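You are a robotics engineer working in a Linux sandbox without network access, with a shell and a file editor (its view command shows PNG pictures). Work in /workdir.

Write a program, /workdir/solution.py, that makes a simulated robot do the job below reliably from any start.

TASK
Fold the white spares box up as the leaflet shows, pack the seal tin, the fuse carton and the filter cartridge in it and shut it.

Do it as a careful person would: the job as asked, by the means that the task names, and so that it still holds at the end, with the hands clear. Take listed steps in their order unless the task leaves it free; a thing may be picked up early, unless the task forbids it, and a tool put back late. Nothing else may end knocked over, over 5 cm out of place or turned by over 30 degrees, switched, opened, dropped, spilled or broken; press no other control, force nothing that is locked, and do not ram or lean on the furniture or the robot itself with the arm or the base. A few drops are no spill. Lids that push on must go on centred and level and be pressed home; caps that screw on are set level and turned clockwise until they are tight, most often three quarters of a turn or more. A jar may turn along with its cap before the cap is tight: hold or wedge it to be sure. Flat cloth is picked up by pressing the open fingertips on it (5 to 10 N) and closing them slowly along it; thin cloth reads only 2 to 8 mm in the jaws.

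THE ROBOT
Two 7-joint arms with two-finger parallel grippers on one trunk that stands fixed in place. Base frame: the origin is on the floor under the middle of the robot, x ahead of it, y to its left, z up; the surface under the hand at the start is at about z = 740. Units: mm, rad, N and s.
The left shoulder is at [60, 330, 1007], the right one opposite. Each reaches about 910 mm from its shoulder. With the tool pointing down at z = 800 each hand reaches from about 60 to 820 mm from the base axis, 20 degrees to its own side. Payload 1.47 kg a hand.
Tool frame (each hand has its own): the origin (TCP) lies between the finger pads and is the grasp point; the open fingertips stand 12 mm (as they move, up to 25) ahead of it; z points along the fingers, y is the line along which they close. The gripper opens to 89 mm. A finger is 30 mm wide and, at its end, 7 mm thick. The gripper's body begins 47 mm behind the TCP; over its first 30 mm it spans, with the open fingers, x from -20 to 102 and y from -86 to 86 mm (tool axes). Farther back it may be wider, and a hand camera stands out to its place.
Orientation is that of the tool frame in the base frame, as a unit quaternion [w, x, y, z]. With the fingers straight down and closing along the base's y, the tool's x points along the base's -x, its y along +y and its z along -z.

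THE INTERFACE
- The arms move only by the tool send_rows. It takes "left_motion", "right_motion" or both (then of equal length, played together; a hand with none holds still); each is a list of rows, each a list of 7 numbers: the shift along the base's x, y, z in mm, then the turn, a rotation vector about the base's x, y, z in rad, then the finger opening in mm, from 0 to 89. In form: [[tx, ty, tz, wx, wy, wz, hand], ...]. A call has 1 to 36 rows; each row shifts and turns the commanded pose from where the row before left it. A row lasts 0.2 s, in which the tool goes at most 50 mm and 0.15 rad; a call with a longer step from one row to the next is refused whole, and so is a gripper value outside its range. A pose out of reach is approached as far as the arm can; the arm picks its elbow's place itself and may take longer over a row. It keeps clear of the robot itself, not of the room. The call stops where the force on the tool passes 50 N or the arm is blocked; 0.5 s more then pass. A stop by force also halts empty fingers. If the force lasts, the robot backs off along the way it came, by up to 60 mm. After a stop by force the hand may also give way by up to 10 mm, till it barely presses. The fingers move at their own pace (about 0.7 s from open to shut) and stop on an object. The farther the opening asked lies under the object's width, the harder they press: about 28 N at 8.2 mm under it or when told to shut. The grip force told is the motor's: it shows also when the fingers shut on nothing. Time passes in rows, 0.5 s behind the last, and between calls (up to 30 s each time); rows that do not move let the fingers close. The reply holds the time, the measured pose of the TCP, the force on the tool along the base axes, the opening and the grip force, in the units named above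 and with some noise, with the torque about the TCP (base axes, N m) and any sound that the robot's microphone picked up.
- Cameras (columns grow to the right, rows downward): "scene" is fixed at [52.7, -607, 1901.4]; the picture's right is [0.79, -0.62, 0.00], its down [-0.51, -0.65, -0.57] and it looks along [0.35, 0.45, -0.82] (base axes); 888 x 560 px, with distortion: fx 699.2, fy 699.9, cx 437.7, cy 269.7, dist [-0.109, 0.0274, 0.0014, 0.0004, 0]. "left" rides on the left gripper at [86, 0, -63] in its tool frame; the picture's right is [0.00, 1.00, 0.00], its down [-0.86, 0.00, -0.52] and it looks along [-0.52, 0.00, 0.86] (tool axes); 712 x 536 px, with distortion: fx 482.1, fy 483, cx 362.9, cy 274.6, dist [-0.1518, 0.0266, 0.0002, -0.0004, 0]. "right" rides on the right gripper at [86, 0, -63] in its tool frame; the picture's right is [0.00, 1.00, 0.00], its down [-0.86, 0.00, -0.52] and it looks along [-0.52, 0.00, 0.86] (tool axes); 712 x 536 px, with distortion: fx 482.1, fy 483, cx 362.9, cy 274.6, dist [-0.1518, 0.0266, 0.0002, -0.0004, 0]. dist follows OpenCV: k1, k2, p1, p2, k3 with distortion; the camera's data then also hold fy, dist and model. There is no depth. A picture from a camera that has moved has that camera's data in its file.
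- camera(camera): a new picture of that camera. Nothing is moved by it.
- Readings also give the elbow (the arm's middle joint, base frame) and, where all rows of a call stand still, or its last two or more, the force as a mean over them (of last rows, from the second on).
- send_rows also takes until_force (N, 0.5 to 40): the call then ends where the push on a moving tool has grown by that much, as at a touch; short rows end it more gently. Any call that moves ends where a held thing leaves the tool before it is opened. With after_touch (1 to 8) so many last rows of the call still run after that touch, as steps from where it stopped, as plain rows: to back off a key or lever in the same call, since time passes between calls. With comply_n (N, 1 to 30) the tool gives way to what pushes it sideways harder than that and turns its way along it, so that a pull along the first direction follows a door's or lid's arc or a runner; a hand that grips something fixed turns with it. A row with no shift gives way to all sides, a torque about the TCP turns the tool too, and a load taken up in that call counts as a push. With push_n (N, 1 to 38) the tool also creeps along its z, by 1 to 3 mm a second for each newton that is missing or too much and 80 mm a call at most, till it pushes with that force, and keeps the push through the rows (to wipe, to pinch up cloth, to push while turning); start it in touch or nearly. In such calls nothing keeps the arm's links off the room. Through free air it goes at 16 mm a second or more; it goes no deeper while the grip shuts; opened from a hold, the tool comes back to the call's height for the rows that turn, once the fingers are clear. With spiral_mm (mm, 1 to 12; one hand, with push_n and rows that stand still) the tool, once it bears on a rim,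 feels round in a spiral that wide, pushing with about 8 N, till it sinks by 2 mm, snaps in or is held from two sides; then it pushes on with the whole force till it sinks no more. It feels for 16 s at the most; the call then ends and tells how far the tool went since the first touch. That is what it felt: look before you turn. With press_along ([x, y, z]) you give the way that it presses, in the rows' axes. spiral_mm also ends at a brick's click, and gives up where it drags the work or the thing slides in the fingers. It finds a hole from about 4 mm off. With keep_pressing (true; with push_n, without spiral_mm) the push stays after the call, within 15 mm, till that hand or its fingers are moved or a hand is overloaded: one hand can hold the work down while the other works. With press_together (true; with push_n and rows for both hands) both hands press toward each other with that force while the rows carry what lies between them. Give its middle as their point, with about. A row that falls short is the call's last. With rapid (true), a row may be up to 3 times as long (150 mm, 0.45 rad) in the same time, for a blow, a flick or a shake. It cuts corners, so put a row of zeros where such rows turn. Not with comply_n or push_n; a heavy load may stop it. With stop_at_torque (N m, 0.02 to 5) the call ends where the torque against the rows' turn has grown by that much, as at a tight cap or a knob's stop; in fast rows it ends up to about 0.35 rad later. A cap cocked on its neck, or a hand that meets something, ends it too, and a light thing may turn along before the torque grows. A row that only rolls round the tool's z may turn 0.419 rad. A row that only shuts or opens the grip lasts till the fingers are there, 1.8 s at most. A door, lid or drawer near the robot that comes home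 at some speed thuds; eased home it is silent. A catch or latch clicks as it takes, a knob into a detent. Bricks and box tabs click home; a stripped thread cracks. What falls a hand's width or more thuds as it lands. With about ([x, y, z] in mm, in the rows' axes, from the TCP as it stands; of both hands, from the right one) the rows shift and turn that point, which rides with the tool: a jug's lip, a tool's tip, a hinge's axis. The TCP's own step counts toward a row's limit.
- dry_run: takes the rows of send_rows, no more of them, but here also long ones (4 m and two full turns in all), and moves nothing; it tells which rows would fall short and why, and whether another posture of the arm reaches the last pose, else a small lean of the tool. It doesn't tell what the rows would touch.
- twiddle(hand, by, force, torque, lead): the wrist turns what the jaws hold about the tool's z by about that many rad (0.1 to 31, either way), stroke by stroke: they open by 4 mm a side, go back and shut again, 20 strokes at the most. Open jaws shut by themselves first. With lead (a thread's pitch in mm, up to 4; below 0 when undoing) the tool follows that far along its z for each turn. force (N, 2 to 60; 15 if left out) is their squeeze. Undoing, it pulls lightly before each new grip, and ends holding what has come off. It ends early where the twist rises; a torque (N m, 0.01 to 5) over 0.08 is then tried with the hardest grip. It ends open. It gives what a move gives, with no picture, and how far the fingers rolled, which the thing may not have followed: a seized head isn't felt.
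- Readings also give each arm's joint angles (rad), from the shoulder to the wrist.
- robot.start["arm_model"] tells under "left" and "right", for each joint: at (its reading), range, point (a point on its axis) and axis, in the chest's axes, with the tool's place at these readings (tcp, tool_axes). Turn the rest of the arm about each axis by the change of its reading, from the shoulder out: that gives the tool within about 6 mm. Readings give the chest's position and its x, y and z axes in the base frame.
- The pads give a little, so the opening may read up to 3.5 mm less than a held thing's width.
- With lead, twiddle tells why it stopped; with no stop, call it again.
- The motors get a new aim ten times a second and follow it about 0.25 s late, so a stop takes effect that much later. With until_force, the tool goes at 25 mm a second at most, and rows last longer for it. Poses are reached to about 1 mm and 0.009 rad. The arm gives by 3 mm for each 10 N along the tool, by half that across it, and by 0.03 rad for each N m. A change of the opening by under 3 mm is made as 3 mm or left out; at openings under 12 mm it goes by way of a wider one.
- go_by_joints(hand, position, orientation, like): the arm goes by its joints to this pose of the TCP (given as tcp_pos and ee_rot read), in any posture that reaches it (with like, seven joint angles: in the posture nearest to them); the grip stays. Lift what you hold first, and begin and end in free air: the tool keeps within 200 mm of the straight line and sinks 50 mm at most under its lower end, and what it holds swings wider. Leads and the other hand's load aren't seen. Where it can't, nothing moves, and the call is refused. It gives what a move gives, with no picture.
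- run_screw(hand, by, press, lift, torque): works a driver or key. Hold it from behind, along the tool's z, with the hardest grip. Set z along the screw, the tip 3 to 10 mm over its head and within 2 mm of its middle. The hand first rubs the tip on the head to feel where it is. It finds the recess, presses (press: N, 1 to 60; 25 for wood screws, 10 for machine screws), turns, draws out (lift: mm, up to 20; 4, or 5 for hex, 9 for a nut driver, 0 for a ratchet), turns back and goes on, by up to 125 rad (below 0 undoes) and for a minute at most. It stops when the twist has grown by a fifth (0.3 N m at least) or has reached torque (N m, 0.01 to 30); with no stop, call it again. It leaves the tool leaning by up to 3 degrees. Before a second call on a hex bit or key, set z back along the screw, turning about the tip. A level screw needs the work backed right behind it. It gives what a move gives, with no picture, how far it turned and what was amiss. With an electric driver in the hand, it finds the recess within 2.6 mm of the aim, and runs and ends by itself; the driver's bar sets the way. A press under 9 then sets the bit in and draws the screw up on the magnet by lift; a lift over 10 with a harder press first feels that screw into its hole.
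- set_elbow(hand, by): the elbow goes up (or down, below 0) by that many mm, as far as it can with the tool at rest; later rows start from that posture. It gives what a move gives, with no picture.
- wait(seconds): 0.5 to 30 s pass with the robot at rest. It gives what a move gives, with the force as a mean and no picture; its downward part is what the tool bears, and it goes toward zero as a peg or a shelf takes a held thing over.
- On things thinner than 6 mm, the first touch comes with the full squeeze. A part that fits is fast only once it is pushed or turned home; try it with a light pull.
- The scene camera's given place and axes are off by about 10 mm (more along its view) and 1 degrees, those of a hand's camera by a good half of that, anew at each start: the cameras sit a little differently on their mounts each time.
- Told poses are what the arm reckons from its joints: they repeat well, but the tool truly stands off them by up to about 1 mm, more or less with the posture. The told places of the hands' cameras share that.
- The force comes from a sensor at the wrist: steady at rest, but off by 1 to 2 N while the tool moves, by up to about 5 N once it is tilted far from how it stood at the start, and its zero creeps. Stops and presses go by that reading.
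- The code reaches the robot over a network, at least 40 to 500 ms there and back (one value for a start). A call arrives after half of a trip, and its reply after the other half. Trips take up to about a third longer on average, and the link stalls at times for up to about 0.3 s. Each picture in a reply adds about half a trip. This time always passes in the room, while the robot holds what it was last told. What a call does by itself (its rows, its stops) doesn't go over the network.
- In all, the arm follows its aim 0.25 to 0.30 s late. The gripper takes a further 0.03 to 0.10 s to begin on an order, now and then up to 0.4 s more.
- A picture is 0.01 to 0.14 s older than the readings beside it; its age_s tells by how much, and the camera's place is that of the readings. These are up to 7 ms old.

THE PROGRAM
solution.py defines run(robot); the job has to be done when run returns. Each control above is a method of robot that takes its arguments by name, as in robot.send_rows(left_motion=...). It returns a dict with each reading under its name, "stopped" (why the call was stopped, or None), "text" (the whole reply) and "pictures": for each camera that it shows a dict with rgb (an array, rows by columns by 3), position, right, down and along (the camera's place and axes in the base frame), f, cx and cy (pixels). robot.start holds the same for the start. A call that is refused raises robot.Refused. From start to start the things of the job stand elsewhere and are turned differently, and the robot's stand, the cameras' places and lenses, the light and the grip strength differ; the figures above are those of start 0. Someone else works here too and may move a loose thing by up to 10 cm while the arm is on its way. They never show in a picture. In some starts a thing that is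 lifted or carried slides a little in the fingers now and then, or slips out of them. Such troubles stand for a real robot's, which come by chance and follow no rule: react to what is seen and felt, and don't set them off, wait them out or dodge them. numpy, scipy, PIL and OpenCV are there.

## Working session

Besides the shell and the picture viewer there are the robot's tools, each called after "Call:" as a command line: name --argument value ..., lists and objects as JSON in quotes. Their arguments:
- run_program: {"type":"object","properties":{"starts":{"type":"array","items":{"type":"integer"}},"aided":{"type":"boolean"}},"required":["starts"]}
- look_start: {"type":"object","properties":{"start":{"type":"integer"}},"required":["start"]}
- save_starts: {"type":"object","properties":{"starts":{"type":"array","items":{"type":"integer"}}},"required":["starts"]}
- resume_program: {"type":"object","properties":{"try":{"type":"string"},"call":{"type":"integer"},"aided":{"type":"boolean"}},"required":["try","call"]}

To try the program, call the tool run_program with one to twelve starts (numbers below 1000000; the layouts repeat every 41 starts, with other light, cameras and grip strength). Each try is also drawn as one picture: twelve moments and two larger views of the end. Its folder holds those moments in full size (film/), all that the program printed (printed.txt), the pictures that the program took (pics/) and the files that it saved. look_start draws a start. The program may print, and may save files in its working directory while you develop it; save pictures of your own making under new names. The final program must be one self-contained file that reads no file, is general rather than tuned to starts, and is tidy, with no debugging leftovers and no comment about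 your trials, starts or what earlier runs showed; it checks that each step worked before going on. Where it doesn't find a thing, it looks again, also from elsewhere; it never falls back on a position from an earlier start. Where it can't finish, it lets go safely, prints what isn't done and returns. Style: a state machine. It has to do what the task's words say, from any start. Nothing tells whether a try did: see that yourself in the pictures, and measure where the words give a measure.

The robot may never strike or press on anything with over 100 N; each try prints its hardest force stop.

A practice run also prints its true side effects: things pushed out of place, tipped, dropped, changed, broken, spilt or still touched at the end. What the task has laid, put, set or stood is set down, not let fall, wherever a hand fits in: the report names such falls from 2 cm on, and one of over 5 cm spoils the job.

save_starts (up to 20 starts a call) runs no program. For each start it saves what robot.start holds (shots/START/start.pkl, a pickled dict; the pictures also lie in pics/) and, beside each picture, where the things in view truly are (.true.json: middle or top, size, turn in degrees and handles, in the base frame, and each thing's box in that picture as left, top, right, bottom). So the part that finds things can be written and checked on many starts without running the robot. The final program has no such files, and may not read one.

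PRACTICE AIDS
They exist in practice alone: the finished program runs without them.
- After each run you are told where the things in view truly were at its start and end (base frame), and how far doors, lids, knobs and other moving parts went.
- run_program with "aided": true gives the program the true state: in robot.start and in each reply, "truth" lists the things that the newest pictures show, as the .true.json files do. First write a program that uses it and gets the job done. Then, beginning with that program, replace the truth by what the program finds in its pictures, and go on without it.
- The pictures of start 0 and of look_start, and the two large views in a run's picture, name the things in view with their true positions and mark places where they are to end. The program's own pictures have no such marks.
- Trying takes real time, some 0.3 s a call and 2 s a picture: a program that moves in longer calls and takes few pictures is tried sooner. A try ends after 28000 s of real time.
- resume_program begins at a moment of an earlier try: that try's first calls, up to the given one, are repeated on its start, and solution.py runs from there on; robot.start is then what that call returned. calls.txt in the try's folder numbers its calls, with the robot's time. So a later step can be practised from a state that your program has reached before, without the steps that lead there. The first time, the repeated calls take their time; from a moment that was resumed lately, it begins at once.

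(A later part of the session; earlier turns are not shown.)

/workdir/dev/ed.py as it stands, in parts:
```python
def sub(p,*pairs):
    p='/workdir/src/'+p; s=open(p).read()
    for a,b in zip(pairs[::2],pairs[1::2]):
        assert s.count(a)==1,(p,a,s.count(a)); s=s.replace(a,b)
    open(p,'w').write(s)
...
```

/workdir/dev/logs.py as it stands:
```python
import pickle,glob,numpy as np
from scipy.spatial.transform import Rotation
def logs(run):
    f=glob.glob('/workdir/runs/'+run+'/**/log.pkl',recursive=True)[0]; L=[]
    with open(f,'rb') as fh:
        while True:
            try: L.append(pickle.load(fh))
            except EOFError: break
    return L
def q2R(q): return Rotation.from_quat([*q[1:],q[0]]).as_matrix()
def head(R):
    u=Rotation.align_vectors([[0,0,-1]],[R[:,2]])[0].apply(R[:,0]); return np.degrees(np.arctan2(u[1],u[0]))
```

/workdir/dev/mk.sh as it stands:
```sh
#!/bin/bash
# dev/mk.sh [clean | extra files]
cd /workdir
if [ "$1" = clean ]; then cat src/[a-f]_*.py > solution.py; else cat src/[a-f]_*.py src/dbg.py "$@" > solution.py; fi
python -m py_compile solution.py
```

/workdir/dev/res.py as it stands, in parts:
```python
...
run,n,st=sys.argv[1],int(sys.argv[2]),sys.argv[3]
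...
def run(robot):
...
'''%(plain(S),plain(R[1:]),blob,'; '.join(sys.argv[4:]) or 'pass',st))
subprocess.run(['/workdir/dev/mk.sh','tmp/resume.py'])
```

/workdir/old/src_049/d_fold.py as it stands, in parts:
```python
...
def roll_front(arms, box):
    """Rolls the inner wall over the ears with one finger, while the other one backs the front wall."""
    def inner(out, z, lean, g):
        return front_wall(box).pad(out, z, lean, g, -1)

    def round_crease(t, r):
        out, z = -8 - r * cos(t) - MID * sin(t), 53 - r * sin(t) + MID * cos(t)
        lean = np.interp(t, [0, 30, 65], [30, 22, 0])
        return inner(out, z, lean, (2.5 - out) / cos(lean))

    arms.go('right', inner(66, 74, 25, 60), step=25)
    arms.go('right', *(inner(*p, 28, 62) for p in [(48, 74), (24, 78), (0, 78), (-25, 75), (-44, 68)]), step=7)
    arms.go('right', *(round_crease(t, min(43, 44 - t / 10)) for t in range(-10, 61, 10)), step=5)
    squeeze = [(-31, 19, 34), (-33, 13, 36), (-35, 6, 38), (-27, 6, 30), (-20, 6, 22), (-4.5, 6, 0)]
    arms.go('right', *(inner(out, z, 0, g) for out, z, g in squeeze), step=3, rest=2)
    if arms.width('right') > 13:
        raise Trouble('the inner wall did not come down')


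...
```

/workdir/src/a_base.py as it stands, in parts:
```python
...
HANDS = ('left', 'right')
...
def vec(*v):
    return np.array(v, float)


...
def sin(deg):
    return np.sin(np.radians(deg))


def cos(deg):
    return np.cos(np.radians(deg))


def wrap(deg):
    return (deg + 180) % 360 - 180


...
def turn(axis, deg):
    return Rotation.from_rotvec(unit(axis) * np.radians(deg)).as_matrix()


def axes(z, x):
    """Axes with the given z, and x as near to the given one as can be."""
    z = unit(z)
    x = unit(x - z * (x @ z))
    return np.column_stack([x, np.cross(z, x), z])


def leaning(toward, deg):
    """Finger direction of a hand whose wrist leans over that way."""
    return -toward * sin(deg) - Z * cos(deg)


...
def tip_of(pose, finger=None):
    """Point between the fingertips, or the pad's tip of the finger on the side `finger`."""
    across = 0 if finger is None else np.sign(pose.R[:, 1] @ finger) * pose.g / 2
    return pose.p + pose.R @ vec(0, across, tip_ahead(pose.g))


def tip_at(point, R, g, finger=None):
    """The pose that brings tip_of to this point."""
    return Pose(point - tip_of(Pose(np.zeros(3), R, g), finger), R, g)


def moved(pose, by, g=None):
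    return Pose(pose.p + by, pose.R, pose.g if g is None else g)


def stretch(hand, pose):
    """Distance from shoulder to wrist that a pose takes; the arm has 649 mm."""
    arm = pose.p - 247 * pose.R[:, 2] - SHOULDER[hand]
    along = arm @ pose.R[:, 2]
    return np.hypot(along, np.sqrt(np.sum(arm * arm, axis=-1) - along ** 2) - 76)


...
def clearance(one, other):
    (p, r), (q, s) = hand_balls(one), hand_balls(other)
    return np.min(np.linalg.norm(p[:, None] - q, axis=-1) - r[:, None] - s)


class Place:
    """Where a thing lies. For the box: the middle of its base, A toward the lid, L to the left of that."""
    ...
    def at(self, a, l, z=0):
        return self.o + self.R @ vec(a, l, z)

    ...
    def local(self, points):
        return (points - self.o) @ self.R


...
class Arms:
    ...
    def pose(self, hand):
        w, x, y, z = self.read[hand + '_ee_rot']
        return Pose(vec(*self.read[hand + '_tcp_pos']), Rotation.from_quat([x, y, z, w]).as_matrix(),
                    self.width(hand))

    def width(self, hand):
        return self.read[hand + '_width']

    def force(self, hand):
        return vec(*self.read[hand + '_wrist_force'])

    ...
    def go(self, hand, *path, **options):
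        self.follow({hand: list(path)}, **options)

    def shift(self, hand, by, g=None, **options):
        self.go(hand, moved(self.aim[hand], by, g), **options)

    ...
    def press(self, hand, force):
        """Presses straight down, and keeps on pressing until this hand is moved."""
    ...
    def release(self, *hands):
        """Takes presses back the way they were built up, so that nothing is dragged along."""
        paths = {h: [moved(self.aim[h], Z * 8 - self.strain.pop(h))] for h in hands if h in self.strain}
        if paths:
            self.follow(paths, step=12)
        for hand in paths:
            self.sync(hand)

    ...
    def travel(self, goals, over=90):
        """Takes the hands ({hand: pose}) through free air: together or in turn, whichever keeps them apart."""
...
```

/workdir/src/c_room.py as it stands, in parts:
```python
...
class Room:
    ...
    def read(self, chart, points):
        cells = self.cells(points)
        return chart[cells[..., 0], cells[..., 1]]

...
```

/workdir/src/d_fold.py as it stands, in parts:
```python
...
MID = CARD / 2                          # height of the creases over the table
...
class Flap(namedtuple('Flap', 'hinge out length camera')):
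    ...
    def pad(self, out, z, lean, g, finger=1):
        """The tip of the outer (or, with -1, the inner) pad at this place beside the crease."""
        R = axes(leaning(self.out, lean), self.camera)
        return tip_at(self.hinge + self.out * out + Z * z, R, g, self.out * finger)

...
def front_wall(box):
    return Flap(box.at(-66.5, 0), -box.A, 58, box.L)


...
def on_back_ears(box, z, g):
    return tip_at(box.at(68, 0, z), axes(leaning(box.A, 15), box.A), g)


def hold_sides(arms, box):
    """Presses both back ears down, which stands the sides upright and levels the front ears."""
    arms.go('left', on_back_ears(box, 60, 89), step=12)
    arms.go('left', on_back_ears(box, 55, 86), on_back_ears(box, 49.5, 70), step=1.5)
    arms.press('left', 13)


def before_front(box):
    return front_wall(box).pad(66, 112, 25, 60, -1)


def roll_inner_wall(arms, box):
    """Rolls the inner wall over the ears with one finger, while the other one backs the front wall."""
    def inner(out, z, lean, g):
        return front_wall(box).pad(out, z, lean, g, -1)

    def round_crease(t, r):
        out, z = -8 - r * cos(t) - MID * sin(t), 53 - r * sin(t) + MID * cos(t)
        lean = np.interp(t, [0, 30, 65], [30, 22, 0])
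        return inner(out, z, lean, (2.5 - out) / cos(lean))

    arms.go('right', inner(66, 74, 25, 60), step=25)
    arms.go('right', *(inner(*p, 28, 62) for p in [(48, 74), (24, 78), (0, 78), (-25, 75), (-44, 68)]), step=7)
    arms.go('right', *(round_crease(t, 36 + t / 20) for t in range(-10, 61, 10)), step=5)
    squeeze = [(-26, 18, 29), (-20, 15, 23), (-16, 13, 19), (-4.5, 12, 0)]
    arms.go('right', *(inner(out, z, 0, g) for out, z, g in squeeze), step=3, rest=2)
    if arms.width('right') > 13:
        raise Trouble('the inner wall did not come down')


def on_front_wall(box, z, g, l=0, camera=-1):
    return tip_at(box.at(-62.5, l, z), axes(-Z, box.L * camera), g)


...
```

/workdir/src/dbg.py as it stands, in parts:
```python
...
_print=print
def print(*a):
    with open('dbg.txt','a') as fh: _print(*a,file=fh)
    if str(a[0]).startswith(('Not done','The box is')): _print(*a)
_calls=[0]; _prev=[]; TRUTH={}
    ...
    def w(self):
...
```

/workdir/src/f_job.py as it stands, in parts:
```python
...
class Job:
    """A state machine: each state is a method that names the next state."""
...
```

View /workdir/tmp/a.png

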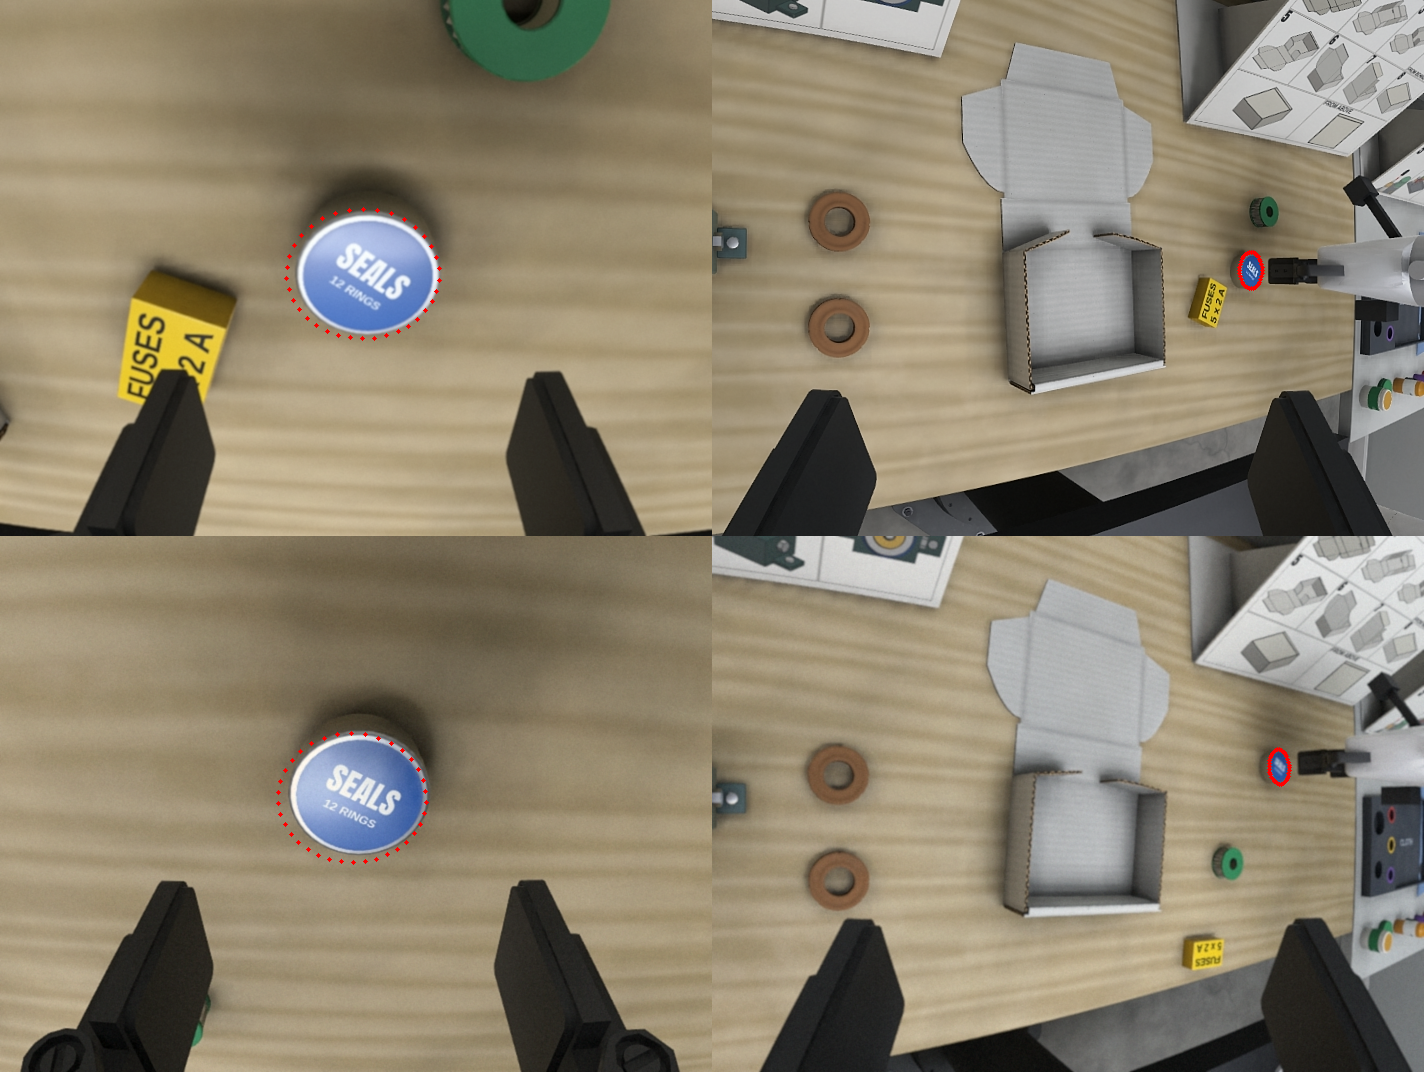

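View /workdir/tmp/leaf.png

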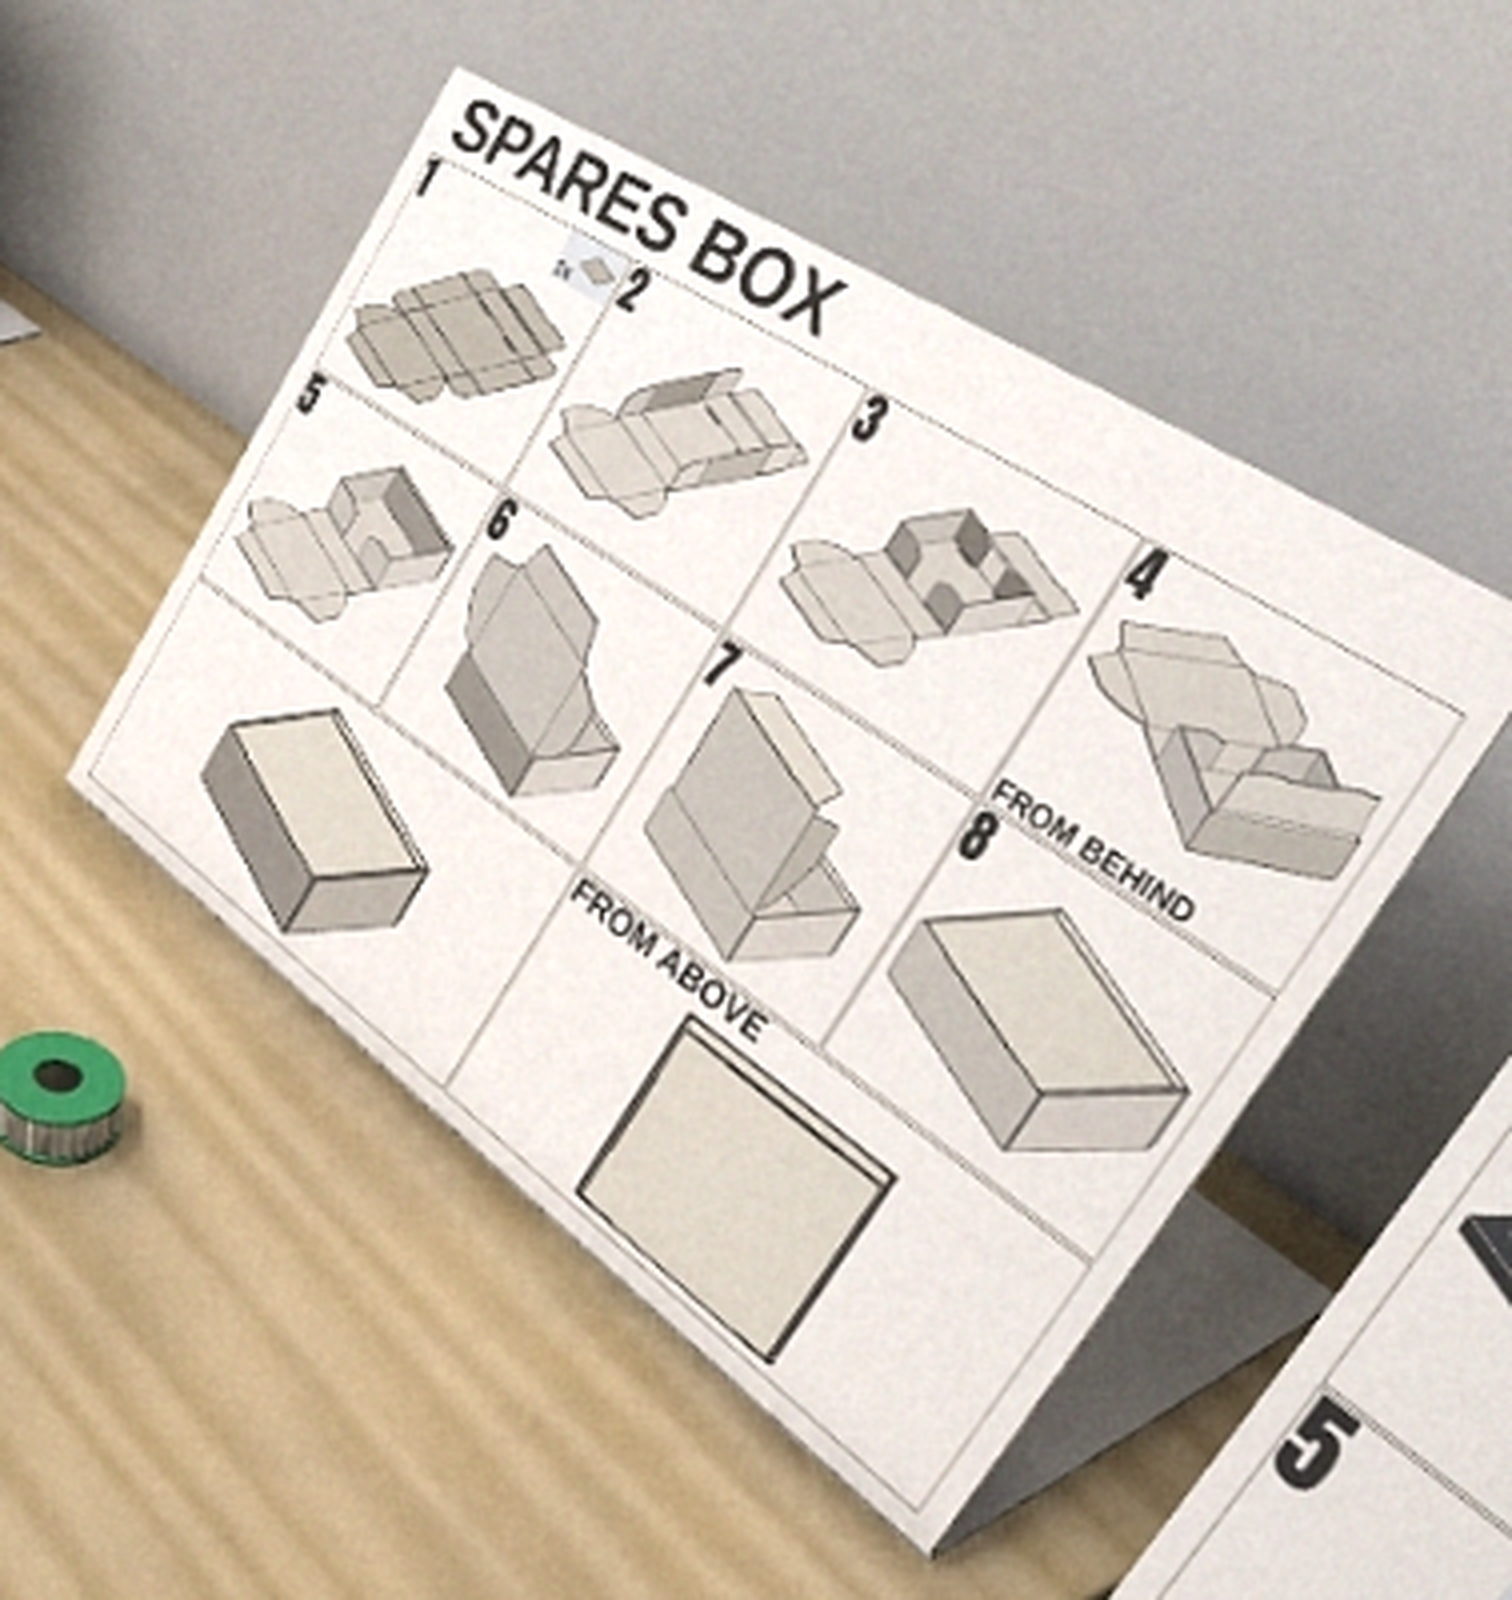

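```bash
cd /workdir && cp -r src old/src_052 && python - <<'E'
exec(open('/workdir/dev/ed.py').read())
sub('src/d_fold.py',"squeeze = [(-26, 18, 29), (-20, 15, 23), (-16, 13, 19), (-4.5, 12, 0)]","squeeze = [(-31, 19, 34), (-33, 13, 36), (-35, 6, 38), (-27, 6, 30), (-20, 6, 22), (-4.5, 6, 0)]")
E
cat dev/ed.py
cat > tmp/x.py <<'E'
def P(tag,*names):
    names=names or ('front wall','wall top','inner wall')
    a=JOB.arms; b=JOB.box
    s=' '.join('%s=%.1f'%(''.join(w[0] for w in n.split()).upper(),TRUTH['white spares box '+n]['now']) for n in names if 'white spares box '+n in TRUTH)
    t=TRUTH['white spares box']
    for h in HANDS: s+=' |%s %s f=%s w%.1f'%(h[0],','.join('%.1f'%v for v in b.local(tip_of(a.pose(h)))),','.join('%.0f'%v for v in a.force(h)@b.R),a.width(h))
    _print('#%d'%_calls[0],tag,s,'box %.1f,%.1f,%.1f'%(*b.local(vec(*t['centre']))[:2],wrap(t['yaw']+90-b.deg)),'tilt',t['tilt'],a.heard[-30:])
E
cat > tmp/e.py <<'E'
def on_wall_top(box,z): return tip_at(box.at(-62,62,z+5),axes(leaning(box.L,45),box.A),0)
def roll_front(self):
    arms, box = self.arms, self.box
    arms.travel({'right': before_front(box), 'left': on_back_ears(box, 80, 89)}, over=120)
    hold_sides(arms, box)
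    roll_inner_wall(arms, box); P('pinched')
    arms.release('left'); P('released')
    arms.go('left',on_back_ears(box,85,70),moved(on_wall_top(box,90),box.A*70+box.L*20),on_wall_top(box,80),on_wall_top(box,59),step=25); P('over')
    arms.press('left',12); P('12')
    arms.release('left');arms.go('left',on_wall_top(box,59)); 
    arms.press('left',26); P('26')
    for g in (13,16,0):
        if 'click' in arms.heard: break
        arms.shift('right',0*Z,g,rest=3); P('g%d'%g)
    arms.release('left'); P('rel')
    arms.go('left',on_wall_top(box,100))
    arms.shift('right',0*Z,40,rest=3); P('open')
    arms.shift('right',Z*70); P('up')
    return 'done'
Job.roll_front=roll_front
Job.back_off=lambda s:None
E
python - <<'E'
import re
s=open('/workdir/dev/res.py').read()
s=s.replace("subprocess.run(['/workdir/dev/mk.sh','tmp/resume.py'])","subprocess.run(['/workdir/dev/mk.sh','tmp/resume.py',*os.environ.get('X','').split()])")
open('/workdir/dev/res.py','w').write(s)
E
X="tmp/x.py tmp/e.py" python dev/res.py 052_start0 121 roll_front
python - <<'E'
exec(open('/workdir/dev/rv.py').read())
box=Place(450,150,0)
def on_wall_top(box,z): return tip_at(box.at(-62,62,z+5),axes(leaning(box.L,45),box.A),0)
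r=front_wall(box).pad(-4.5,6,0,0,-1)
print(clearance(on_wall_top(box,55),r), stretch('left',on_wall_top(box,55)))
E
```

```text
def sub(p,*pairs):
    p='/workdir/src/'+p; s=open(p).read()
    for a,b in zip(pairs[::2],pairs[1::2]):
        assert s.count(a)==1,(p,a,s.count(a)); s=s.replace(a,b)
    open(p,'w').write(s)
def between(p,a,b,new):
    p='/workdir/src/'+p; s=open(p).read()
    assert s.count(a)==1,(p,a,s.count(a))
    i=s.index(a); j=s.index(b,i+1) if b else len(s)
    open(p,'w').write(s[:i]+new+s[j:])
-30.964513527209114 261.3456440869758Traceback (most recent call last):
  File "<stdin>", line 2, in <module>
  File "<string>", line 2, in sub
FileNotFoundError: [Errno 2] No such file or directory: '/workdir/src/src/d_fold.py'
```

Call:
resume_program --try "052_start0" --call 121 --aided true

```text
start 0: the program ran to its end; ended at 382 s after 68 calls; force stops 1, the hardest at 50 N; side effects: none; picture: runs/053_start0/film.png
truly, at the start (base frame, mm): white spares box middle [449.0, 150.0, 741.0], turned -84.0 degrees; seal tin middle [550.0, -46.0, 750.0], turned 47.0 degrees; white spares box inside top [450.0, 151.0, 743.0], turned -84.0 degrees; fuse carton middle [438.0, -118.0, 750.0], turned -50.0 degrees; filter cartridge middle [510.0, -211.0, 750.0], turned -146.0 degrees; white spares box front wall middle [357.0, 141.0, 741.0], turned to -0.0 degrees (shut 90.0, open 0.0); white spares box left side middle [438.0, 257.0, 741.0], turned to -0.0 degrees (shut 90.0, open 0.0); white spares box back wall middle [540.0, 160.0, 741.0], turned to -0.0 degrees (shut 90.0, open 0.0); white spares box wall top middle [328.0, 138.0, 741.0], turned to -0.0 degrees (shut 90.0, open 0.0); white spares box right side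 middle [460.0, 44.0, 741.0], turned to -0.0 degrees (shut 90.0, open 0.0); white spares box left front ear middle [346.0, 247.0, 741.0], turned to -0.0 degrees (shut 90.0, open 0.0); white spares box inner wall middle [300.0, 135.0, 741.0], turned to -0.0 degrees (shut 90.0, open 0.0); white spares box right front ear middle [368.0, 35.0, 741.0], turned to -0.0 degrees (shut 90.0, open 0.0); white spares box left back ear middle [529.0, 266.0, 741.0], turned to 0.0 degrees (shut 90.0, open 0.0); white spares box right back ear middle [551.0, 53.0, 741.0], turned to 0.0 degrees (shut 90.0, open 0.0); white spares box lid middle [627.0, 169.0, 741.0], turned to -0.0 degrees (shut 90.0, open 0.0)
truly, at the end (base frame, mm): white spares box middle [394.0, -55.0, 754.0], turned -161.0 degrees; seal tin middle [558.0, -49.0, 750.0], turned 46.0 degrees; white spares box inside top [394.0, -57.0, 756.0], turned -161.0 degrees; white spares box left back ear middle [467.0, -94.0, 795.0], turned to 86.6 degrees (shut 90.0, open 0.0); white spares box left lid wing middle [542.0, -196.0, 778.0], turned to 0.1 degrees (shut 90.0, open 0.0); white spares box lid middle [451.0, -224.0, 773.0], turned to -0.8 degrees (shut 90.0, open 0.0); knurled piston nut middle [492.0, 513.0, 872.0], turned -90.0 degrees; white spares box right back ear middle [357.0, -136.0, 790.0], turned to 79.8 degrees (shut 90.0, open 0.0); white spares box lid flap middle [477.0, -302.0, 781.0], turned to 1.2 degrees (shut 90.0, open 0.0); white spares box back wall middle [423.0, -142.0, 765.0], turned to -1.1 degrees (shut 90.0, open 0.0); follower plate middle [492.0, 513.0, 858.0], turned 90.0 degrees; white spares box left side middle [473.0, -25.0, 783.0], turned to 78.5 degrees (shut 90.0, open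 0.0); new seal middle [492.0, 513.0, 847.0], turned 90.0 degrees; guide ring middle [492.0, 513.0, 834.0], turned 90.0 degrees; white spares box right lid wing middle [361.0, -258.0, 768.0], turned to 0.4 degrees (shut 90.0, open 0.0); new seal middle [492.0, 513.0, 820.0], turned 90.0 degrees
truly, parts that move: white spares box front wall turns from 90 (shut) to 0 (open) degrees: -0 at the start, -0.1 to 92.7 on the way, 44.8 at the end; white spares box left side turns from 90 (shut) to 0 (open) degrees: -0 at the start, -0 to 146.1 on the way, 78.5 at the end; white spares box back wall turns from 90 (shut) to 0 (open) degrees: -0 at the start, -8.2 to 0.4 on the way, -1.1 at the end; white spares box wall top turns from 90 (shut) to 0 (open) degrees: -0 at the start, -0 to 97.3 on the way, 18.7 at the end; white spares box right side turns from 90 (shut) to 0 (open) degrees: -0 at the start, -0 to 145.2 on the way, 77.9 at the end; white spares box left front ear turns from 90 (shut) to 0 (open) degrees: -0 at the start, -24.9 to 155.2 on the way, 81.5 at the end; white spares box inner wall turns from 90 (shut) to 0 (open) degrees: -0 at the start, -0 to 104.4 on the way, 54.5 at the end; white spares box right front ear turns from 90 (shut) to 0 (open) degrees: -0 at the start, -22.5 to 155.2 on the way, 81.2 at the end
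Not done: folding the box, packing the spares, shutting the lid.
```

```bash
cd /workdir && python - <<'E'
exec(open('/workdir/dev/ed.py').read())
sub('d_fold.py',"squeeze = [(-26, 18, 29), (-20, 15, 23), (-16, 13, 19), (-4.5, 12, 0)]","squeeze = [(-31, 19, 34), (-33, 13, 36), (-35, 6, 38), (-27, 6, 30), (-20, 6, 22), (-4.5, 6, 0)]")
E
python - <<'E'
exec(open('/workdir/dev/rv.py').read())
box=Place(450,150,0)
for lr in (0,-30,-45):
  r=moved(front_wall(box).pad(-4.5,6,0,0,-1),box.L*lr)
  for l in (55,68):
    for d in (0,30,45,60,90):
        row=[]
        for lean in (35,45,55):
            w=turn(Z,d)@box.A
            for cam in (w,np.cross(w,Z),-np.cross(w,Z)):
                p=tip_at(box.at(-62,l,58),axes(leaning(w,lean),cam),0); row.append('%4.0f'%clearance(p,r))
            row.append('|')
        print(lr,l,d,' '.join(row))
E
python - <<'E'
import sys; sys.path.insert(0,'/workdir/dev')
from logs import *
for run in ('052_start0','052_start2','052_start4'):
  for n,name,kw,r in logs(run):
    if r['stack'] and r['stack'][0] in('roll_front','raise_front') and n<166 and 'right_motion' in kw: print(run,n,r['stack'][-1],np.round(r['right_joint angles'],1))
E
```

```text
0 55 0  -18  -21  -21 |  -15   -9   -9 |  -10    4    4 |
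0 55 30  -18  -24  -24 |  -12  -12  -12 |   -6   -7   -7 |
0 55 45  -23  -25  -25 |  -18  -17  -17 |  -12  -13  -13 |
0 55 60  -26  -25  -25 |  -22  -22  -22 |  -16  -18  -18 |
0 55 90  -24  -26  -26 |  -22  -27  -27 |  -17  -25  -25 |
0 68 0  -13  -20  -20 |   -7  -10  -10 |   -3   -3   -3 |
0 68 30  -21  -22  -22 |  -14  -18  -18 |   -7  -12  -12 |
0 68 45  -25  -26  -26 |  -18  -22  -22 |  -11  -16  -16 |
0 68 60  -27  -29  -29 |  -20  -25  -25 |  -13  -19  -19 |
0 68 90  -26  -33  -33 |  -20  -29  -29 |  -14  -22  -22 |
-30 55 0  -16  -23  -23 |   -8  -16  -16 |   -1   -9   -9 |
-30 55 30  -17  -25  -25 |  -10  -18  -18 |   -2  -10  -10 |
-30 55 45  -18  -26  -26 |  -10  -18  -18 |   -3  -11  -11 |
-30 55 60  -18  -26  -26 |  -11  -19  -19 |   -3  -11  -11 |
-30 55 90  -18  -27  -27 |  -11  -20  -20 |   -3  -12  -12 |
-30 68 0  -16  -22  -22 |   -8  -15  -15 |   -1   -8   -8 |
-30 68 30  -12  -19  -19 |   -5  -12  -12 |    2   -4   -4 |
-30 68 45  -10  -18  -18 |   -3  -10  -10 |    4   -3   -3 |
-30 68 60   -9  -17  -17 |   -2   -9   -9 |    4   -2   -2 |
-30 68 90   -7  -16  -16 |   -0   -9   -9 |    5   -1   -1 |
-45 55 0  -16  -21  -21 |   -8  -14  -14 |   -1   -7   -7 |
-45 55 30  -11  -18  -18 |   -4  -10  -10 |    3   -3   -3 |
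-45 55 45   -9  -16  -16 |   -2   -9   -9 |    4   -2   -2 |
-45 55 60   -8  -15  -15 |   -0   -8   -8 |    5   -0   -0 |
-45 55 90   -6  -14  -14 |    2   -7   -7 |    6    1    1 |
-45 68 0  -12  -13  -13 |   -5   -8   -8 |    2   -2   -2 |
-45 68 30   -4   -7   -7 |    3   -1   -1 |    9    6    6 |
-45 68 45   -0   -5   -5 |    7    2    2 |   10    8    8 |
-45 68 60    3   -3   -3 |    9    4    4 |   12    9    9 |
-45 68 90    6   -2   -2 |   10    5    5 |   13    9    9 |
052_start0 93 travel [ 0.7  0.4  0.4  2.1 -0.4  0.7 -0.3]
052_start0 99 lift_flap [ 0.7  0.5  0.4  2.1 -0.4  0.6 -0.2]
052_start0 100 lower [ 0.7  0.5  0.4  2.1 -0.5  0.6 -0.2]
052_start0 101 lift_flap [ 0.7  0.5  0.4  2.  -0.4  0.6 -0.3]
052_start0 102 shift [ 0.7  0.5  0.4  2.1 -0.4  0.6 -0.3]
052_start0 103 roll_up [ 0.9  0.4  0.3  2.1 -0.6  0.6 -0. ]
052_start0 104 fold_over [ 0.8  0.5  0.3  2.1 -0.5  0.6 -0.1]
052_start0 105 fold_over [ 0.9  0.4  0.2  2.1 -0.7  0.6  0. ]
052_start0 106 crease_front [ 0.7  0.6  0.4  1.9 -0.4  0.7 -0.3]
052_start0 107 crease_front [ 0.7  0.6  0.4  1.9 -0.4  0.7 -0.3]
052_start0 108 shift [ 0.7  0.6  0.4  1.9 -0.4  0.7 -0.3]
052_start0 109 shift [ 0.7  0.6  0.4  1.9 -0.4  0.7 -0.4]
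052_start0 110 shift [ 0.7  0.6  0.4  1.9 -0.4  0.7 -0.4]
052_start0 111 shift [ 0.7  0.6  0.4  1.9 -0.4  0.7 -0.4]
052_start0 112 roll_up [ 0.8  0.5  0.3  2.  -0.6  0.6 -0.2]
052_start0 113 fold_over [ 0.8  0.5  0.3  2.  -0.5  0.6 -0.2]
052_start0 114 fold_over [ 0.8  0.5  0.2  1.9 -0.6  0.6 -0.2]
052_start0 115 crease_front [ 0.8  0.3  0.3  2.  -0.6  0.7 -0.1]
052_start0 122 travel [ 0.3  0.4  1.1  2.2 -1.   0.9  0.3]
052_start0 127 roll_inner_wall [ 0.3  0.5  1.   2.1 -1.2  0.9  0.4]
052_start0 128 roll_inner_wall [ 0.3  0.6  0.8  2.  -1.3  0.9  0.3]
052_start0 129 roll_inner_wall [ 0.2  0.9  1.   1.7 -0.9  1.  -0.2]
052_start0 130 roll_inner_wall [ 0.2  0.9  1.   1.7 -0.9  1.  -0.2]
052_start0 131 press [ 0.2  0.9  1.   1.7 -0.9  1.  -0.2]
052_start0 132 press [ 0.2  0.9  1.   1.7 -0.9  1.  -0.2]
052_start0 133 press [ 0.2  0.9  1.   1.7 -0.9  1.  -0.2]
052_start0 134 release [ 0.2  0.9  1.   1.7 -0.8  1.  -0.2]
052_start0 135 press_tabs [ 0.2  0.9  1.   1.7 -0.9  1.  -0.2]
052_start0 136 press_tabs [ 0.2  0.8  1.   1.7 -0.8  1.1 -0.2]
052_start0 137 press [ 0.2  0.8  1.   1.7 -0.8  1.1 -0.2]
052_start0 138 press [ 0.2  0.8  1.   1.7 -0.8  1.  -0.2]
052_start0 139 press [ 0.2  0.8  1.   1.7 -0.8  1.  -0.2]
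052_start0 140 release [ 0.2  0.8  1.   1.7 -0.8  1.1 -0.2]
052_start0 141 press [ 0.2  0.8  1.   1.7 -0.8  1.1 -0.2]
052_start0 142 press [ 0.2  0.8  1.   1.7 -0.8  1.  -0.2]
052_start0 143 press [ 0.2  0.8  1.   1.7 -0.8  1.  -0.2]
052_start0 144 release [ 0.2  0.8  1.   1.7 -0.8  1.1 -0.2]
052_start0 151 travel [ 0.3  0.4  1.1  2.1 -1.1  1.   0.3]
052_start0 156 roll_inner_wall [ 0.3  0.5  1.   2.1 -1.2  0.9  0.4]
052_start0 157 roll_inner_wall [ 0.3  0.6  0.9  2.  -1.3  0.9  0.3]
052_start0 158 roll_inner_wall [ 0.2  0.9  1.   1.8 -0.9  1.  -0.1]
052_start0 159 roll_inner_wall [ 0.2  0.9  1.   1.7 -0.9  1.  -0.1]
052_start0 160 press [ 0.2  0.9  1.   1.7 -0.9  1.  -0.1]
052_start0 161 press [ 0.2  0.9  1.   1.8 -0.9  1.  -0.1]
052_start0 162 press [ 0.2  0.9  1.   1.8 -0.9  1.  -0.1]
052_start0 163 release [ 0.2  0.9  1.   1.7 -0.8  1.  -0.2]
052_start0 164 press_tabs [ 0.2  0.9  1.   1.8 -0.9  1.  -0.1]
052_start0 165 press_tabs [ 0.2  0.8  1.   1.7 -0.8  1.1 -0.2]
052_start2 126 travel [ 0.7  0.5  0.5  1.9 -0.5  0.7 -0. ]
052_start2 133 lift_flap [ 0.7  0.6  0.5  2.  -0.5  0.7 -0. ]
052_start2 134 lower [ 0.7  0.6  0.5  2.  -0.5  0.7 -0. ]
052_start2 135 lift_flap [ 0.7  0.6  0.5  1.9 -0.5  0.7 -0. ]
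052_start2 136 roll_up [ 0.8  0.5  0.4  2.  -0.7  0.7  0.1]
052_start2 137 fold_over [ 0.8  0.5  0.4  2.  -0.6  0.7  0.1]
052_start2 138 fold_over [ 0.8  0.5  0.3  2.  -0.8  0.7  0.2]
052_start2 139 crease_front [ 0.7  0.6  0.4  1.9 -0.5  0.7 -0.1]
052_start2 140 crease_front [ 0.7  0.6  0.4  1.9 -0.5  0.7 -0.1]
052_start2 141 shift [ 0.7  0.6  0.4  1.8 -0.5  0.7 -0.2]
052_start2 142 shift [ 0.7  0.6  0.4  1.8 -0.5  0.7 -0.2]
052_start2 143 shift [ 0.7  0.6  0.4  1.8 -0.5  0.7 -0.2]
052_start2 144 shift [ 0.7  0.7  0.4  1.8 -0.5  0.7 -0.2]
052_start2 145 roll_up [ 0.8  0.5  0.3  1.9 -0.7  0.7  0. ]
052_start2 146 fold_over [ 0.7  0.6  0.4  1.9 -0.6  0.7 -0. ]
052_start2 147 fold_over [ 0.7  0.5  0.3  1.8 -0.7  0.7 -0. ]
052_start2 148 crease_front [ 0.8  0.4  0.4  1.9 -0.6  0.8  0. ]
052_start2 155 travel [ 0.3  0.6  1.1  2.  -1.1  1.1  0.5]
052_start2 160 roll_inner_wall [ 0.4  0.7  1.   2.  -1.2  1.1  0.5]
052_start2 161 roll_inner_wall [ 0.3  0.7  0.9  1.9 -1.3  1.   0.4]
052_start2 162 roll_inner_wall [ 0.2  1.   1.   1.7 -1.   1.1  0. ]
052_start2 163 roll_inner_wall [ 0.2  1.   1.1  1.7 -1.   1.1 -0. ]
052_start4 128 travel [ 0.7  0.5  0.4  2.  -0.4  0.7 -0.1]
052_start4 134 lift_flap [ 0.7  0.5  0.4  2.  -0.4  0.6 -0.1]
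052_start4 135 lower [ 0.7  0.5  0.4  2.  -0.4  0.6 -0.1]
052_start4 136 lift_flap [ 0.7  0.5  0.4  2.  -0.4  0.6 -0.1]
052_start4 137 roll_up [ 0.8  0.4  0.3  2.1 -0.6  0.7  0.1]
052_start4 138 fold_over [ 0.8  0.5  0.3  2.1 -0.5  0.6  0. ]
052_start4 139 fold_over [ 0.8  0.4  0.2  2.  -0.7  0.6  0.1]
052_start4 140 crease_front [ 0.6  0.6  0.3  1.9 -0.4  0.7 -0.2]
052_start4 141 crease_front [ 0.6  0.6  0.3  1.9 -0.4  0.7 -0.2]
052_start4 142 shift [ 0.6  0.6  0.3  1.9 -0.4  0.7 -0.2]
052_start4 143 shift [ 0.6  0.6  0.3  1.9 -0.4  0.7 -0.3]
052_start4 144 shift [ 0.6  0.6  0.3  1.9 -0.4  0.7 -0.3]
052_start4 145 shift [ 0.6  0.6  0.3  1.9 -0.4  0.7 -0.3]
052_start4 146 roll_up [ 0.8  0.5  0.2  2.  -0.6  0.7 -0.1]
052_start4 147 fold_over [ 0.7  0.5  0.3  2.  -0.5  0.6 -0.1]
052_start4 148 fold_over [ 0.7  0.5  0.2  1.9 -0.6  0.7 -0.1]
052_start4 149 crease_front [ 0.8  0.3  0.3  2.  -0.6  0.8 -0. ]
052_start4 156 travel [ 0.5  0.3  0.7  2.1 -0.9  0.9  0.3]
052_start4 161 roll_inner_wall [ 0.6  0.4  0.6  2.1 -1.   0.8  0.4]
052_start4 162 roll_inner_wall [ 0.5  0.5  0.5  2.  -1.1  0.8  0.3]
052_start4 163 roll_inner_wall [ 0.3  0.7  0.7  1.8 -0.7  0.9 -0.2]
052_start4 164 roll_inner_wall [ 0.3  0.7  0.7  1.8 -0.6  0.9 -0.2]
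```

```bash
cd /workdir && cat > dev/tab.py <<'E'
import sys; sys.path.insert(0,'/workdir/dev')
from logs import *
s=lambda d:np.sin(np.radians(d)); c=lambda d:np.cos(np.radians(d))
for run in sys.argv[1:]:
    T={}; print('==',run); k=0
    for n,name,kw,r in logs(run):
        seen=[t['name'][17:] for t in r.get('truth',[])]
        for t in r.get('truth',[]): T[t['name'][17:]]=t
        if name!='camera' and ('press_tabs' in r['stack'] or 'roll_inner_wall' in r['stack']):
            F,W,I=(T[p]['now'] for p in('front wall','wall top','inner wall'))
            if F+W+I<255: continue
            a=-66.5-51.5*c(F)+7*s(F+W-90)+52*s(270-F-W-I); z=1.5+51.5*s(F)+7*c(F+W-90)-52*c(270-F-W-I)
            k+=1
            if k<14: print(n,r['stack'][-1],'F%.1f W%.1f I%.1f  foot %.2f %.2f'%(F,W,I,a,z),'w%.1f fz%.0f z%.0f'%(r['right_width'],r['right_wrist_force'][2],r['right_tcp_pos'][2]-765),''.join(p[0] for p in('front wall','wall top','inner wall') if p in seen),r.get('heard',''))
E
python dev/tab.py 050_start1 051_start1 051_start2 051_start4 052_start0 052_start2 052_start4
```

```text
== 050_start1
146 roll_inner_wall F90.0 W70.3 I109.8  foot -60.00 3.36 w9.4 fz-0 z5 fwi 
147 press_tabs F89.8 W69.7 I108.8  foot -58.58 3.47 w25.2 fz-0 z8 fwi 
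148 press_tabs F89.8 W69.7 I108.6  foot -58.40 3.48 w0.0 fz0 z56 fwi 
149 press F89.8 W70.1 I108.1  foot -58.29 3.44 w0.0 fz26 z54 fwi 
150 press F89.7 W70.1 I108.0  foot -58.20 3.45 w0.0 fz21 z54 fwi 
151 press F89.7 W70.3 I107.8  foot -58.20 3.43 w0.0 fz29 z54 fwi 
152 release F89.7 W70.0 I108.0  foot -58.12 3.47 w0.0 fz-0 z60 fwi 
153 press F89.8 W70.4 I107.5  foot -58.01 3.41 w0.0 fz31 z54 fwi 
154 press F89.7 W70.5 I107.3  foot -57.92 3.42 w0.0 fz30 z54 fwi 
155 press F89.7 W70.7 I107.1  foot -57.91 3.40 w0.0 fz39 z54 fwi 
156 release F89.7 W70.1 I107.5  foot -57.75 3.47 w0.0 fz0 z59 fwi 
168 roll_inner_wall F89.7 W70.0 I107.1  foot -57.30 3.51 w59.8 fz1 z56 fwi 
169 roll_inner_wall F89.7 W70.0 I106.7  foot -56.94 3.53 w62.3 fz1 z47 fwi 
== 051_start1
151 roll_inner_wall F90.0 W69.9 I110.2  foot -60.02 3.41 w9.4 fz0 z4 fwi 
152 press F90.0 W70.7 I109.4  foot -59.98 3.31 w9.7 fz26 z2 fwi 
153 press F89.9 W71.1 I109.0  foot -59.97 3.28 w9.7 fz25 z2 fwi 
154 press F89.9 W71.2 I109.0  foot -60.06 3.27 w9.7 fz32 z2 fwi 
155 release F89.9 W70.8 I109.3  foot -59.98 3.31 w9.4 fz-3 z6 fwi 
156 press_tabs F89.8 W69.7 I108.3  foot -58.13 3.49 w45.7 fz0 z8 fwi 
180 roll_inner_wall F90.2 W65.4 I114.5  foot -60.04 3.89 w9.4 fz0 z4 fwi 
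181 press F90.1 W67.1 I112.9  foot -60.05 3.71 w9.4 fz30 z3 fwi 
182 press F90.1 W68.0 I112.0  foot -60.01 3.61 w9.4 fz23 z2 fwi 
183 press F90.0 W68.4 I111.6  foot -59.99 3.58 w9.4 fz34 z2 fwi 
184 release F90.0 W68.2 I111.8  foot -60.00 3.60 w9.4 fz-4 z6 fwi 
210 roll_inner_wall F90.5 W58.7 I120.7  foot -59.95 4.58 w9.4 fz-0 z4 fwi 
211 press F90.5 W60.2 I119.3  foot -59.95 4.42 w9.4 fz30 z2 fwi 
== 051_start2
166 roll_inner_wall F90.0 W70.6 I109.5  foot -59.99 3.33 w9.5 fz1 z5 fwi 
167 press F89.8 W75.7 I104.5  foot -59.90 2.75 w9.5 fz27 z3 fwi 
168 press F89.8 W76.2 I104.1  foot -59.98 2.69 w9.5 fz26 z2 fwi 
169 press F89.8 W76.3 I104.0  foot -59.98 2.68 w9.5 fz34 z2 fwi 
170 release F89.7 W76.2 I104.1  foot -59.98 2.70 w9.5 fz-4 z7 fwi 
171 press_tabs F89.6 W76.7 I102.3  foot -58.79 2.67 w44.5 fz0 z8 fwi 
172 press_tabs F89.6 W77.3 I101.7  foot -58.77 2.60 w0.0 fz0 z59 fwi 
173 press F90.5 W91.2 I88.0  foot -58.78 0.79 w0.0 fz24 z52 fwi click, click
174 press F89.5 W93.1 I86.1  foot -58.78 0.69 w0.0 fz21 z53 fwi 
175 press F90.5 W93.7 I85.5  foot -58.80 0.49 w0.0 fz27 z52 fwi 
176 release F89.5 W93.7 I85.5  foot -58.78 0.62 w0.0 fz0 z58 fwi 
== 051_start4
163 roll_inner_wall F90.0 W70.2 I109.9  foot -60.00 3.37 w9.2 fz-0 z5 fwi 
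164 press F89.9 W71.0 I109.1  foot -59.98 3.29 w9.2 fz30 z4 fwi 
165 press F89.9 W73.0 I107.2  foot -59.99 3.06 w9.2 fz24 z4 fwi 
166 press F89.7 W77.2 I103.2  foot -60.04 2.59 w9.2 fz34 z3 fwi 
167 release F89.7 W77.6 I102.8  foot -60.03 2.54 w9.2 fz-3 z7 fwi 
168 press_tabs F89.6 W76.9 I102.1  foot -58.78 2.65 w45.1 fz0 z8 fwi 
169 press_tabs F89.6 W76.9 I102.1  foot -58.78 2.65 w0.0 fz-0 z58 fwi 
170 press F90.5 W86.5 I92.7  foot -58.79 1.37 w0.0 fz24 z53 fwi click, click
171 press F90.4 W87.8 I91.4  foot -58.78 1.22 w0.0 fz22 z53 fwi 
172 release F89.4 W87.9 I91.3  foot -58.78 1.34 w0.0 fz-0 z61 fwi 
== 052_start0
130 roll_inner_wall F90.0 W69.6 I110.5  foot -60.03 3.44 w9.4 fz9 z16 fwi 
131 press F90.0 W69.9 I110.2  foot -60.02 3.41 w9.4 fz34 z16 fwi 
132 press F90.0 W70.2 I109.9  foot -60.00 3.37 w9.4 fz26 z15 fwi 
133 press F90.0 W70.6 I109.5  foot -59.99 3.33 w9.4 fz36 z13 fwi 
134 release F90.0 W69.4 I110.7  foot -60.04 3.46 w9.8 fz-4 z19 fwi 
159 roll_inner_wall F90.3 W64.9 I114.9  foot -59.97 3.94 w9.4 fz6 z14 fwi 
160 press F90.2 W65.9 I113.9  foot -59.92 3.84 w9.4 fz30 z12 fwi 
161 press F90.1 W67.6 I112.3  foot -59.93 3.66 w9.4 fz28 z10 fwi 
162 press F90.1 W68.7 I111.3  foot -59.97 3.53 w9.4 fz32 z7 fwi 
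163 release F90.1 W67.6 I112.3  foot -59.93 3.66 w10.1 fz-4 z13 fwi 
188 roll_inner_wall F90.5 W60.3 I119.2  foot -59.94 4.41 w9.4 fz4 z14 fwi 
189 press F90.5 W60.8 I118.7  foot -59.91 4.36 w9.4 fz35 z14 fwi 
190 press F90.4 W61.4 I118.2  foot -59.97 4.31 w9.4 fz24 z13 fwi 
== 052_start2
201 roll_inner_wall F90.0 W70.5 I109.6  foot -59.99 3.34 w9.2 fz8 z15 fwi 
202 press F89.8 W80.7 I99.7  foot -59.96 2.16 w9.2 fz28 z12 fwi click, click
203 press F89.6 W81.1 I99.4  foot -60.04 2.13 w9.2 fz28 z10 fwi 
204 press F89.6 W81.6 I98.9  foot -60.03 2.07 w9.2 fz31 z7 fwi 
205 release F89.6 W81.6 I98.8  foot -59.94 2.07 w9.5 fz-4 z13 fwi 
206 press_tabs F89.5 W81.6 I97.5  foot -58.76 2.10 w44.5 fz1 z16 fwi 
207 press_tabs F89.5 W81.6 I97.5  foot -58.76 2.10 w0.0 fz0 z59 fwi 
== 052_start4
183 roll_inner_wall F89.1 W74.1 I97.5  foot -52.20 3.70 w14.8 fz7 z16 fwi 
200 roll_inner_wall F89.7 W75.2 I103.7  foot -58.74 2.84 w59.5 fz-0 z56 fwi 
201 roll_inner_wall F89.7 W75.5 I103.5  foot -58.82 2.80 w62.8 fz-0 z47 fwi 
202 roll_inner_wall F89.7 W75.8 I103.2  foot -58.81 2.77 w31.6 fz0 z19 fwi 
203 roll_inner_wall F89.8 W76.1 I104.3  foot -60.07 2.71 w9.2 fz4 z13 fwi 
204 press F89.9 W80.6 I99.9  foot -60.05 2.16 w9.2 fz33 z12 fwi click, click
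205 press F89.6 W80.9 I99.6  foot -60.05 2.15 w9.6 fz28 z12 fwi 
206 press F89.6 W81.1 I99.3  foot -59.95 2.13 w9.6 fz36 z12 fwi 
207 release F89.6 W81.2 I99.3  foot -60.04 2.12 w9.6 fz-5 z16 fwi 
208 press_tabs F89.5 W80.9 I98.2  foot -58.78 2.18 w45.6 fz-0 z15 fwi 
209 press_tabs F89.5 W80.9 I98.2  foot -58.78 2.18 w0.0 fz-0 z58 fwi 
```

```bash
cd /workdir && cat >> tmp/x.py <<'E'
def foot():
    F,W,I=(TRUTH['white spares box '+p]['now'] for p in('front wall','wall top','inner wall'))
    return 'foot %.2f %.2f'%(-66.5-51.5*cos(F)+7*sin(F+W-90)+52*sin(270-F-W-I),1.5+51.5*sin(F)+7*cos(F+W-90)-52*cos(270-F-W-I))
def only(f):
    def go(self,state=None):
        try: f(self,self.arms,self.box)
        except Trouble as e: _print('TROUBLE',e)
    Job.run=go
E
cat > tmp/e.py <<'E'
@only
def e(self,arms,box):
    arms.travel({'right': before_front(box), 'left': on_back_ears(box, 80, 89)}, over=120)
    hold_sides(arms, box)
    def inner(out, z, lean, g):
        return front_wall(box).pad(out, z, lean, g, -1)
    def round_crease(t, r):
        out, z = -8 - r * cos(t) - MID * sin(t), 53 - r * sin(t) + MID * cos(t)
        lean = np.interp(t, [0, 30, 65], [30, 22, 0])
        return inner(out, z, lean, (2.5 - out) / cos(lean))
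    arms.go('right', inner(66, 74, 25, 60), step=25)
    arms.go('right', *(inner(*p, 28, 62) for p in [(48, 74), (24, 78), (0, 78), (-25, 75), (-44, 68)]), step=7)
    arms.go('right', *(round_crease(t, 36 + t / 20) for t in range(-10, 61, 10)), step=5)
    squeeze = [(-31, 19, 34), (-33, 13, 36), (-35, 6, 38), (-27, 6, 30), (-20, 6, 22), (-11.5, 6, 16)]
    arms.go('right', *(inner(out, z, 0, g) for out, z, g in squeeze), step=3, rest=2); P(foot())
    for g in (12,11.3,10.6,9.9,9.2):
        arms.shift('right',0*Z,g,rest=4); P('g%.1f '%g+foot())
        arms.shift('right',0*Z,16,rest=2); P('   16 '+foot())
    for path in ([(15, 45)], [(72, 45), (68, 25), (62, 0), (57, 0)]):
        arms.go('right', *(on_front_wall(box, z, g, camera=1) for z, g in path), step=12, rest=2); P(foot())
    arms.press('right',26); P(foot())
    arms.release('right'); P(foot())
E
X="tmp/x.py tmp/e.py" python dev/res.py 052_start0 121 roll_front
```

```text
(no output)
```

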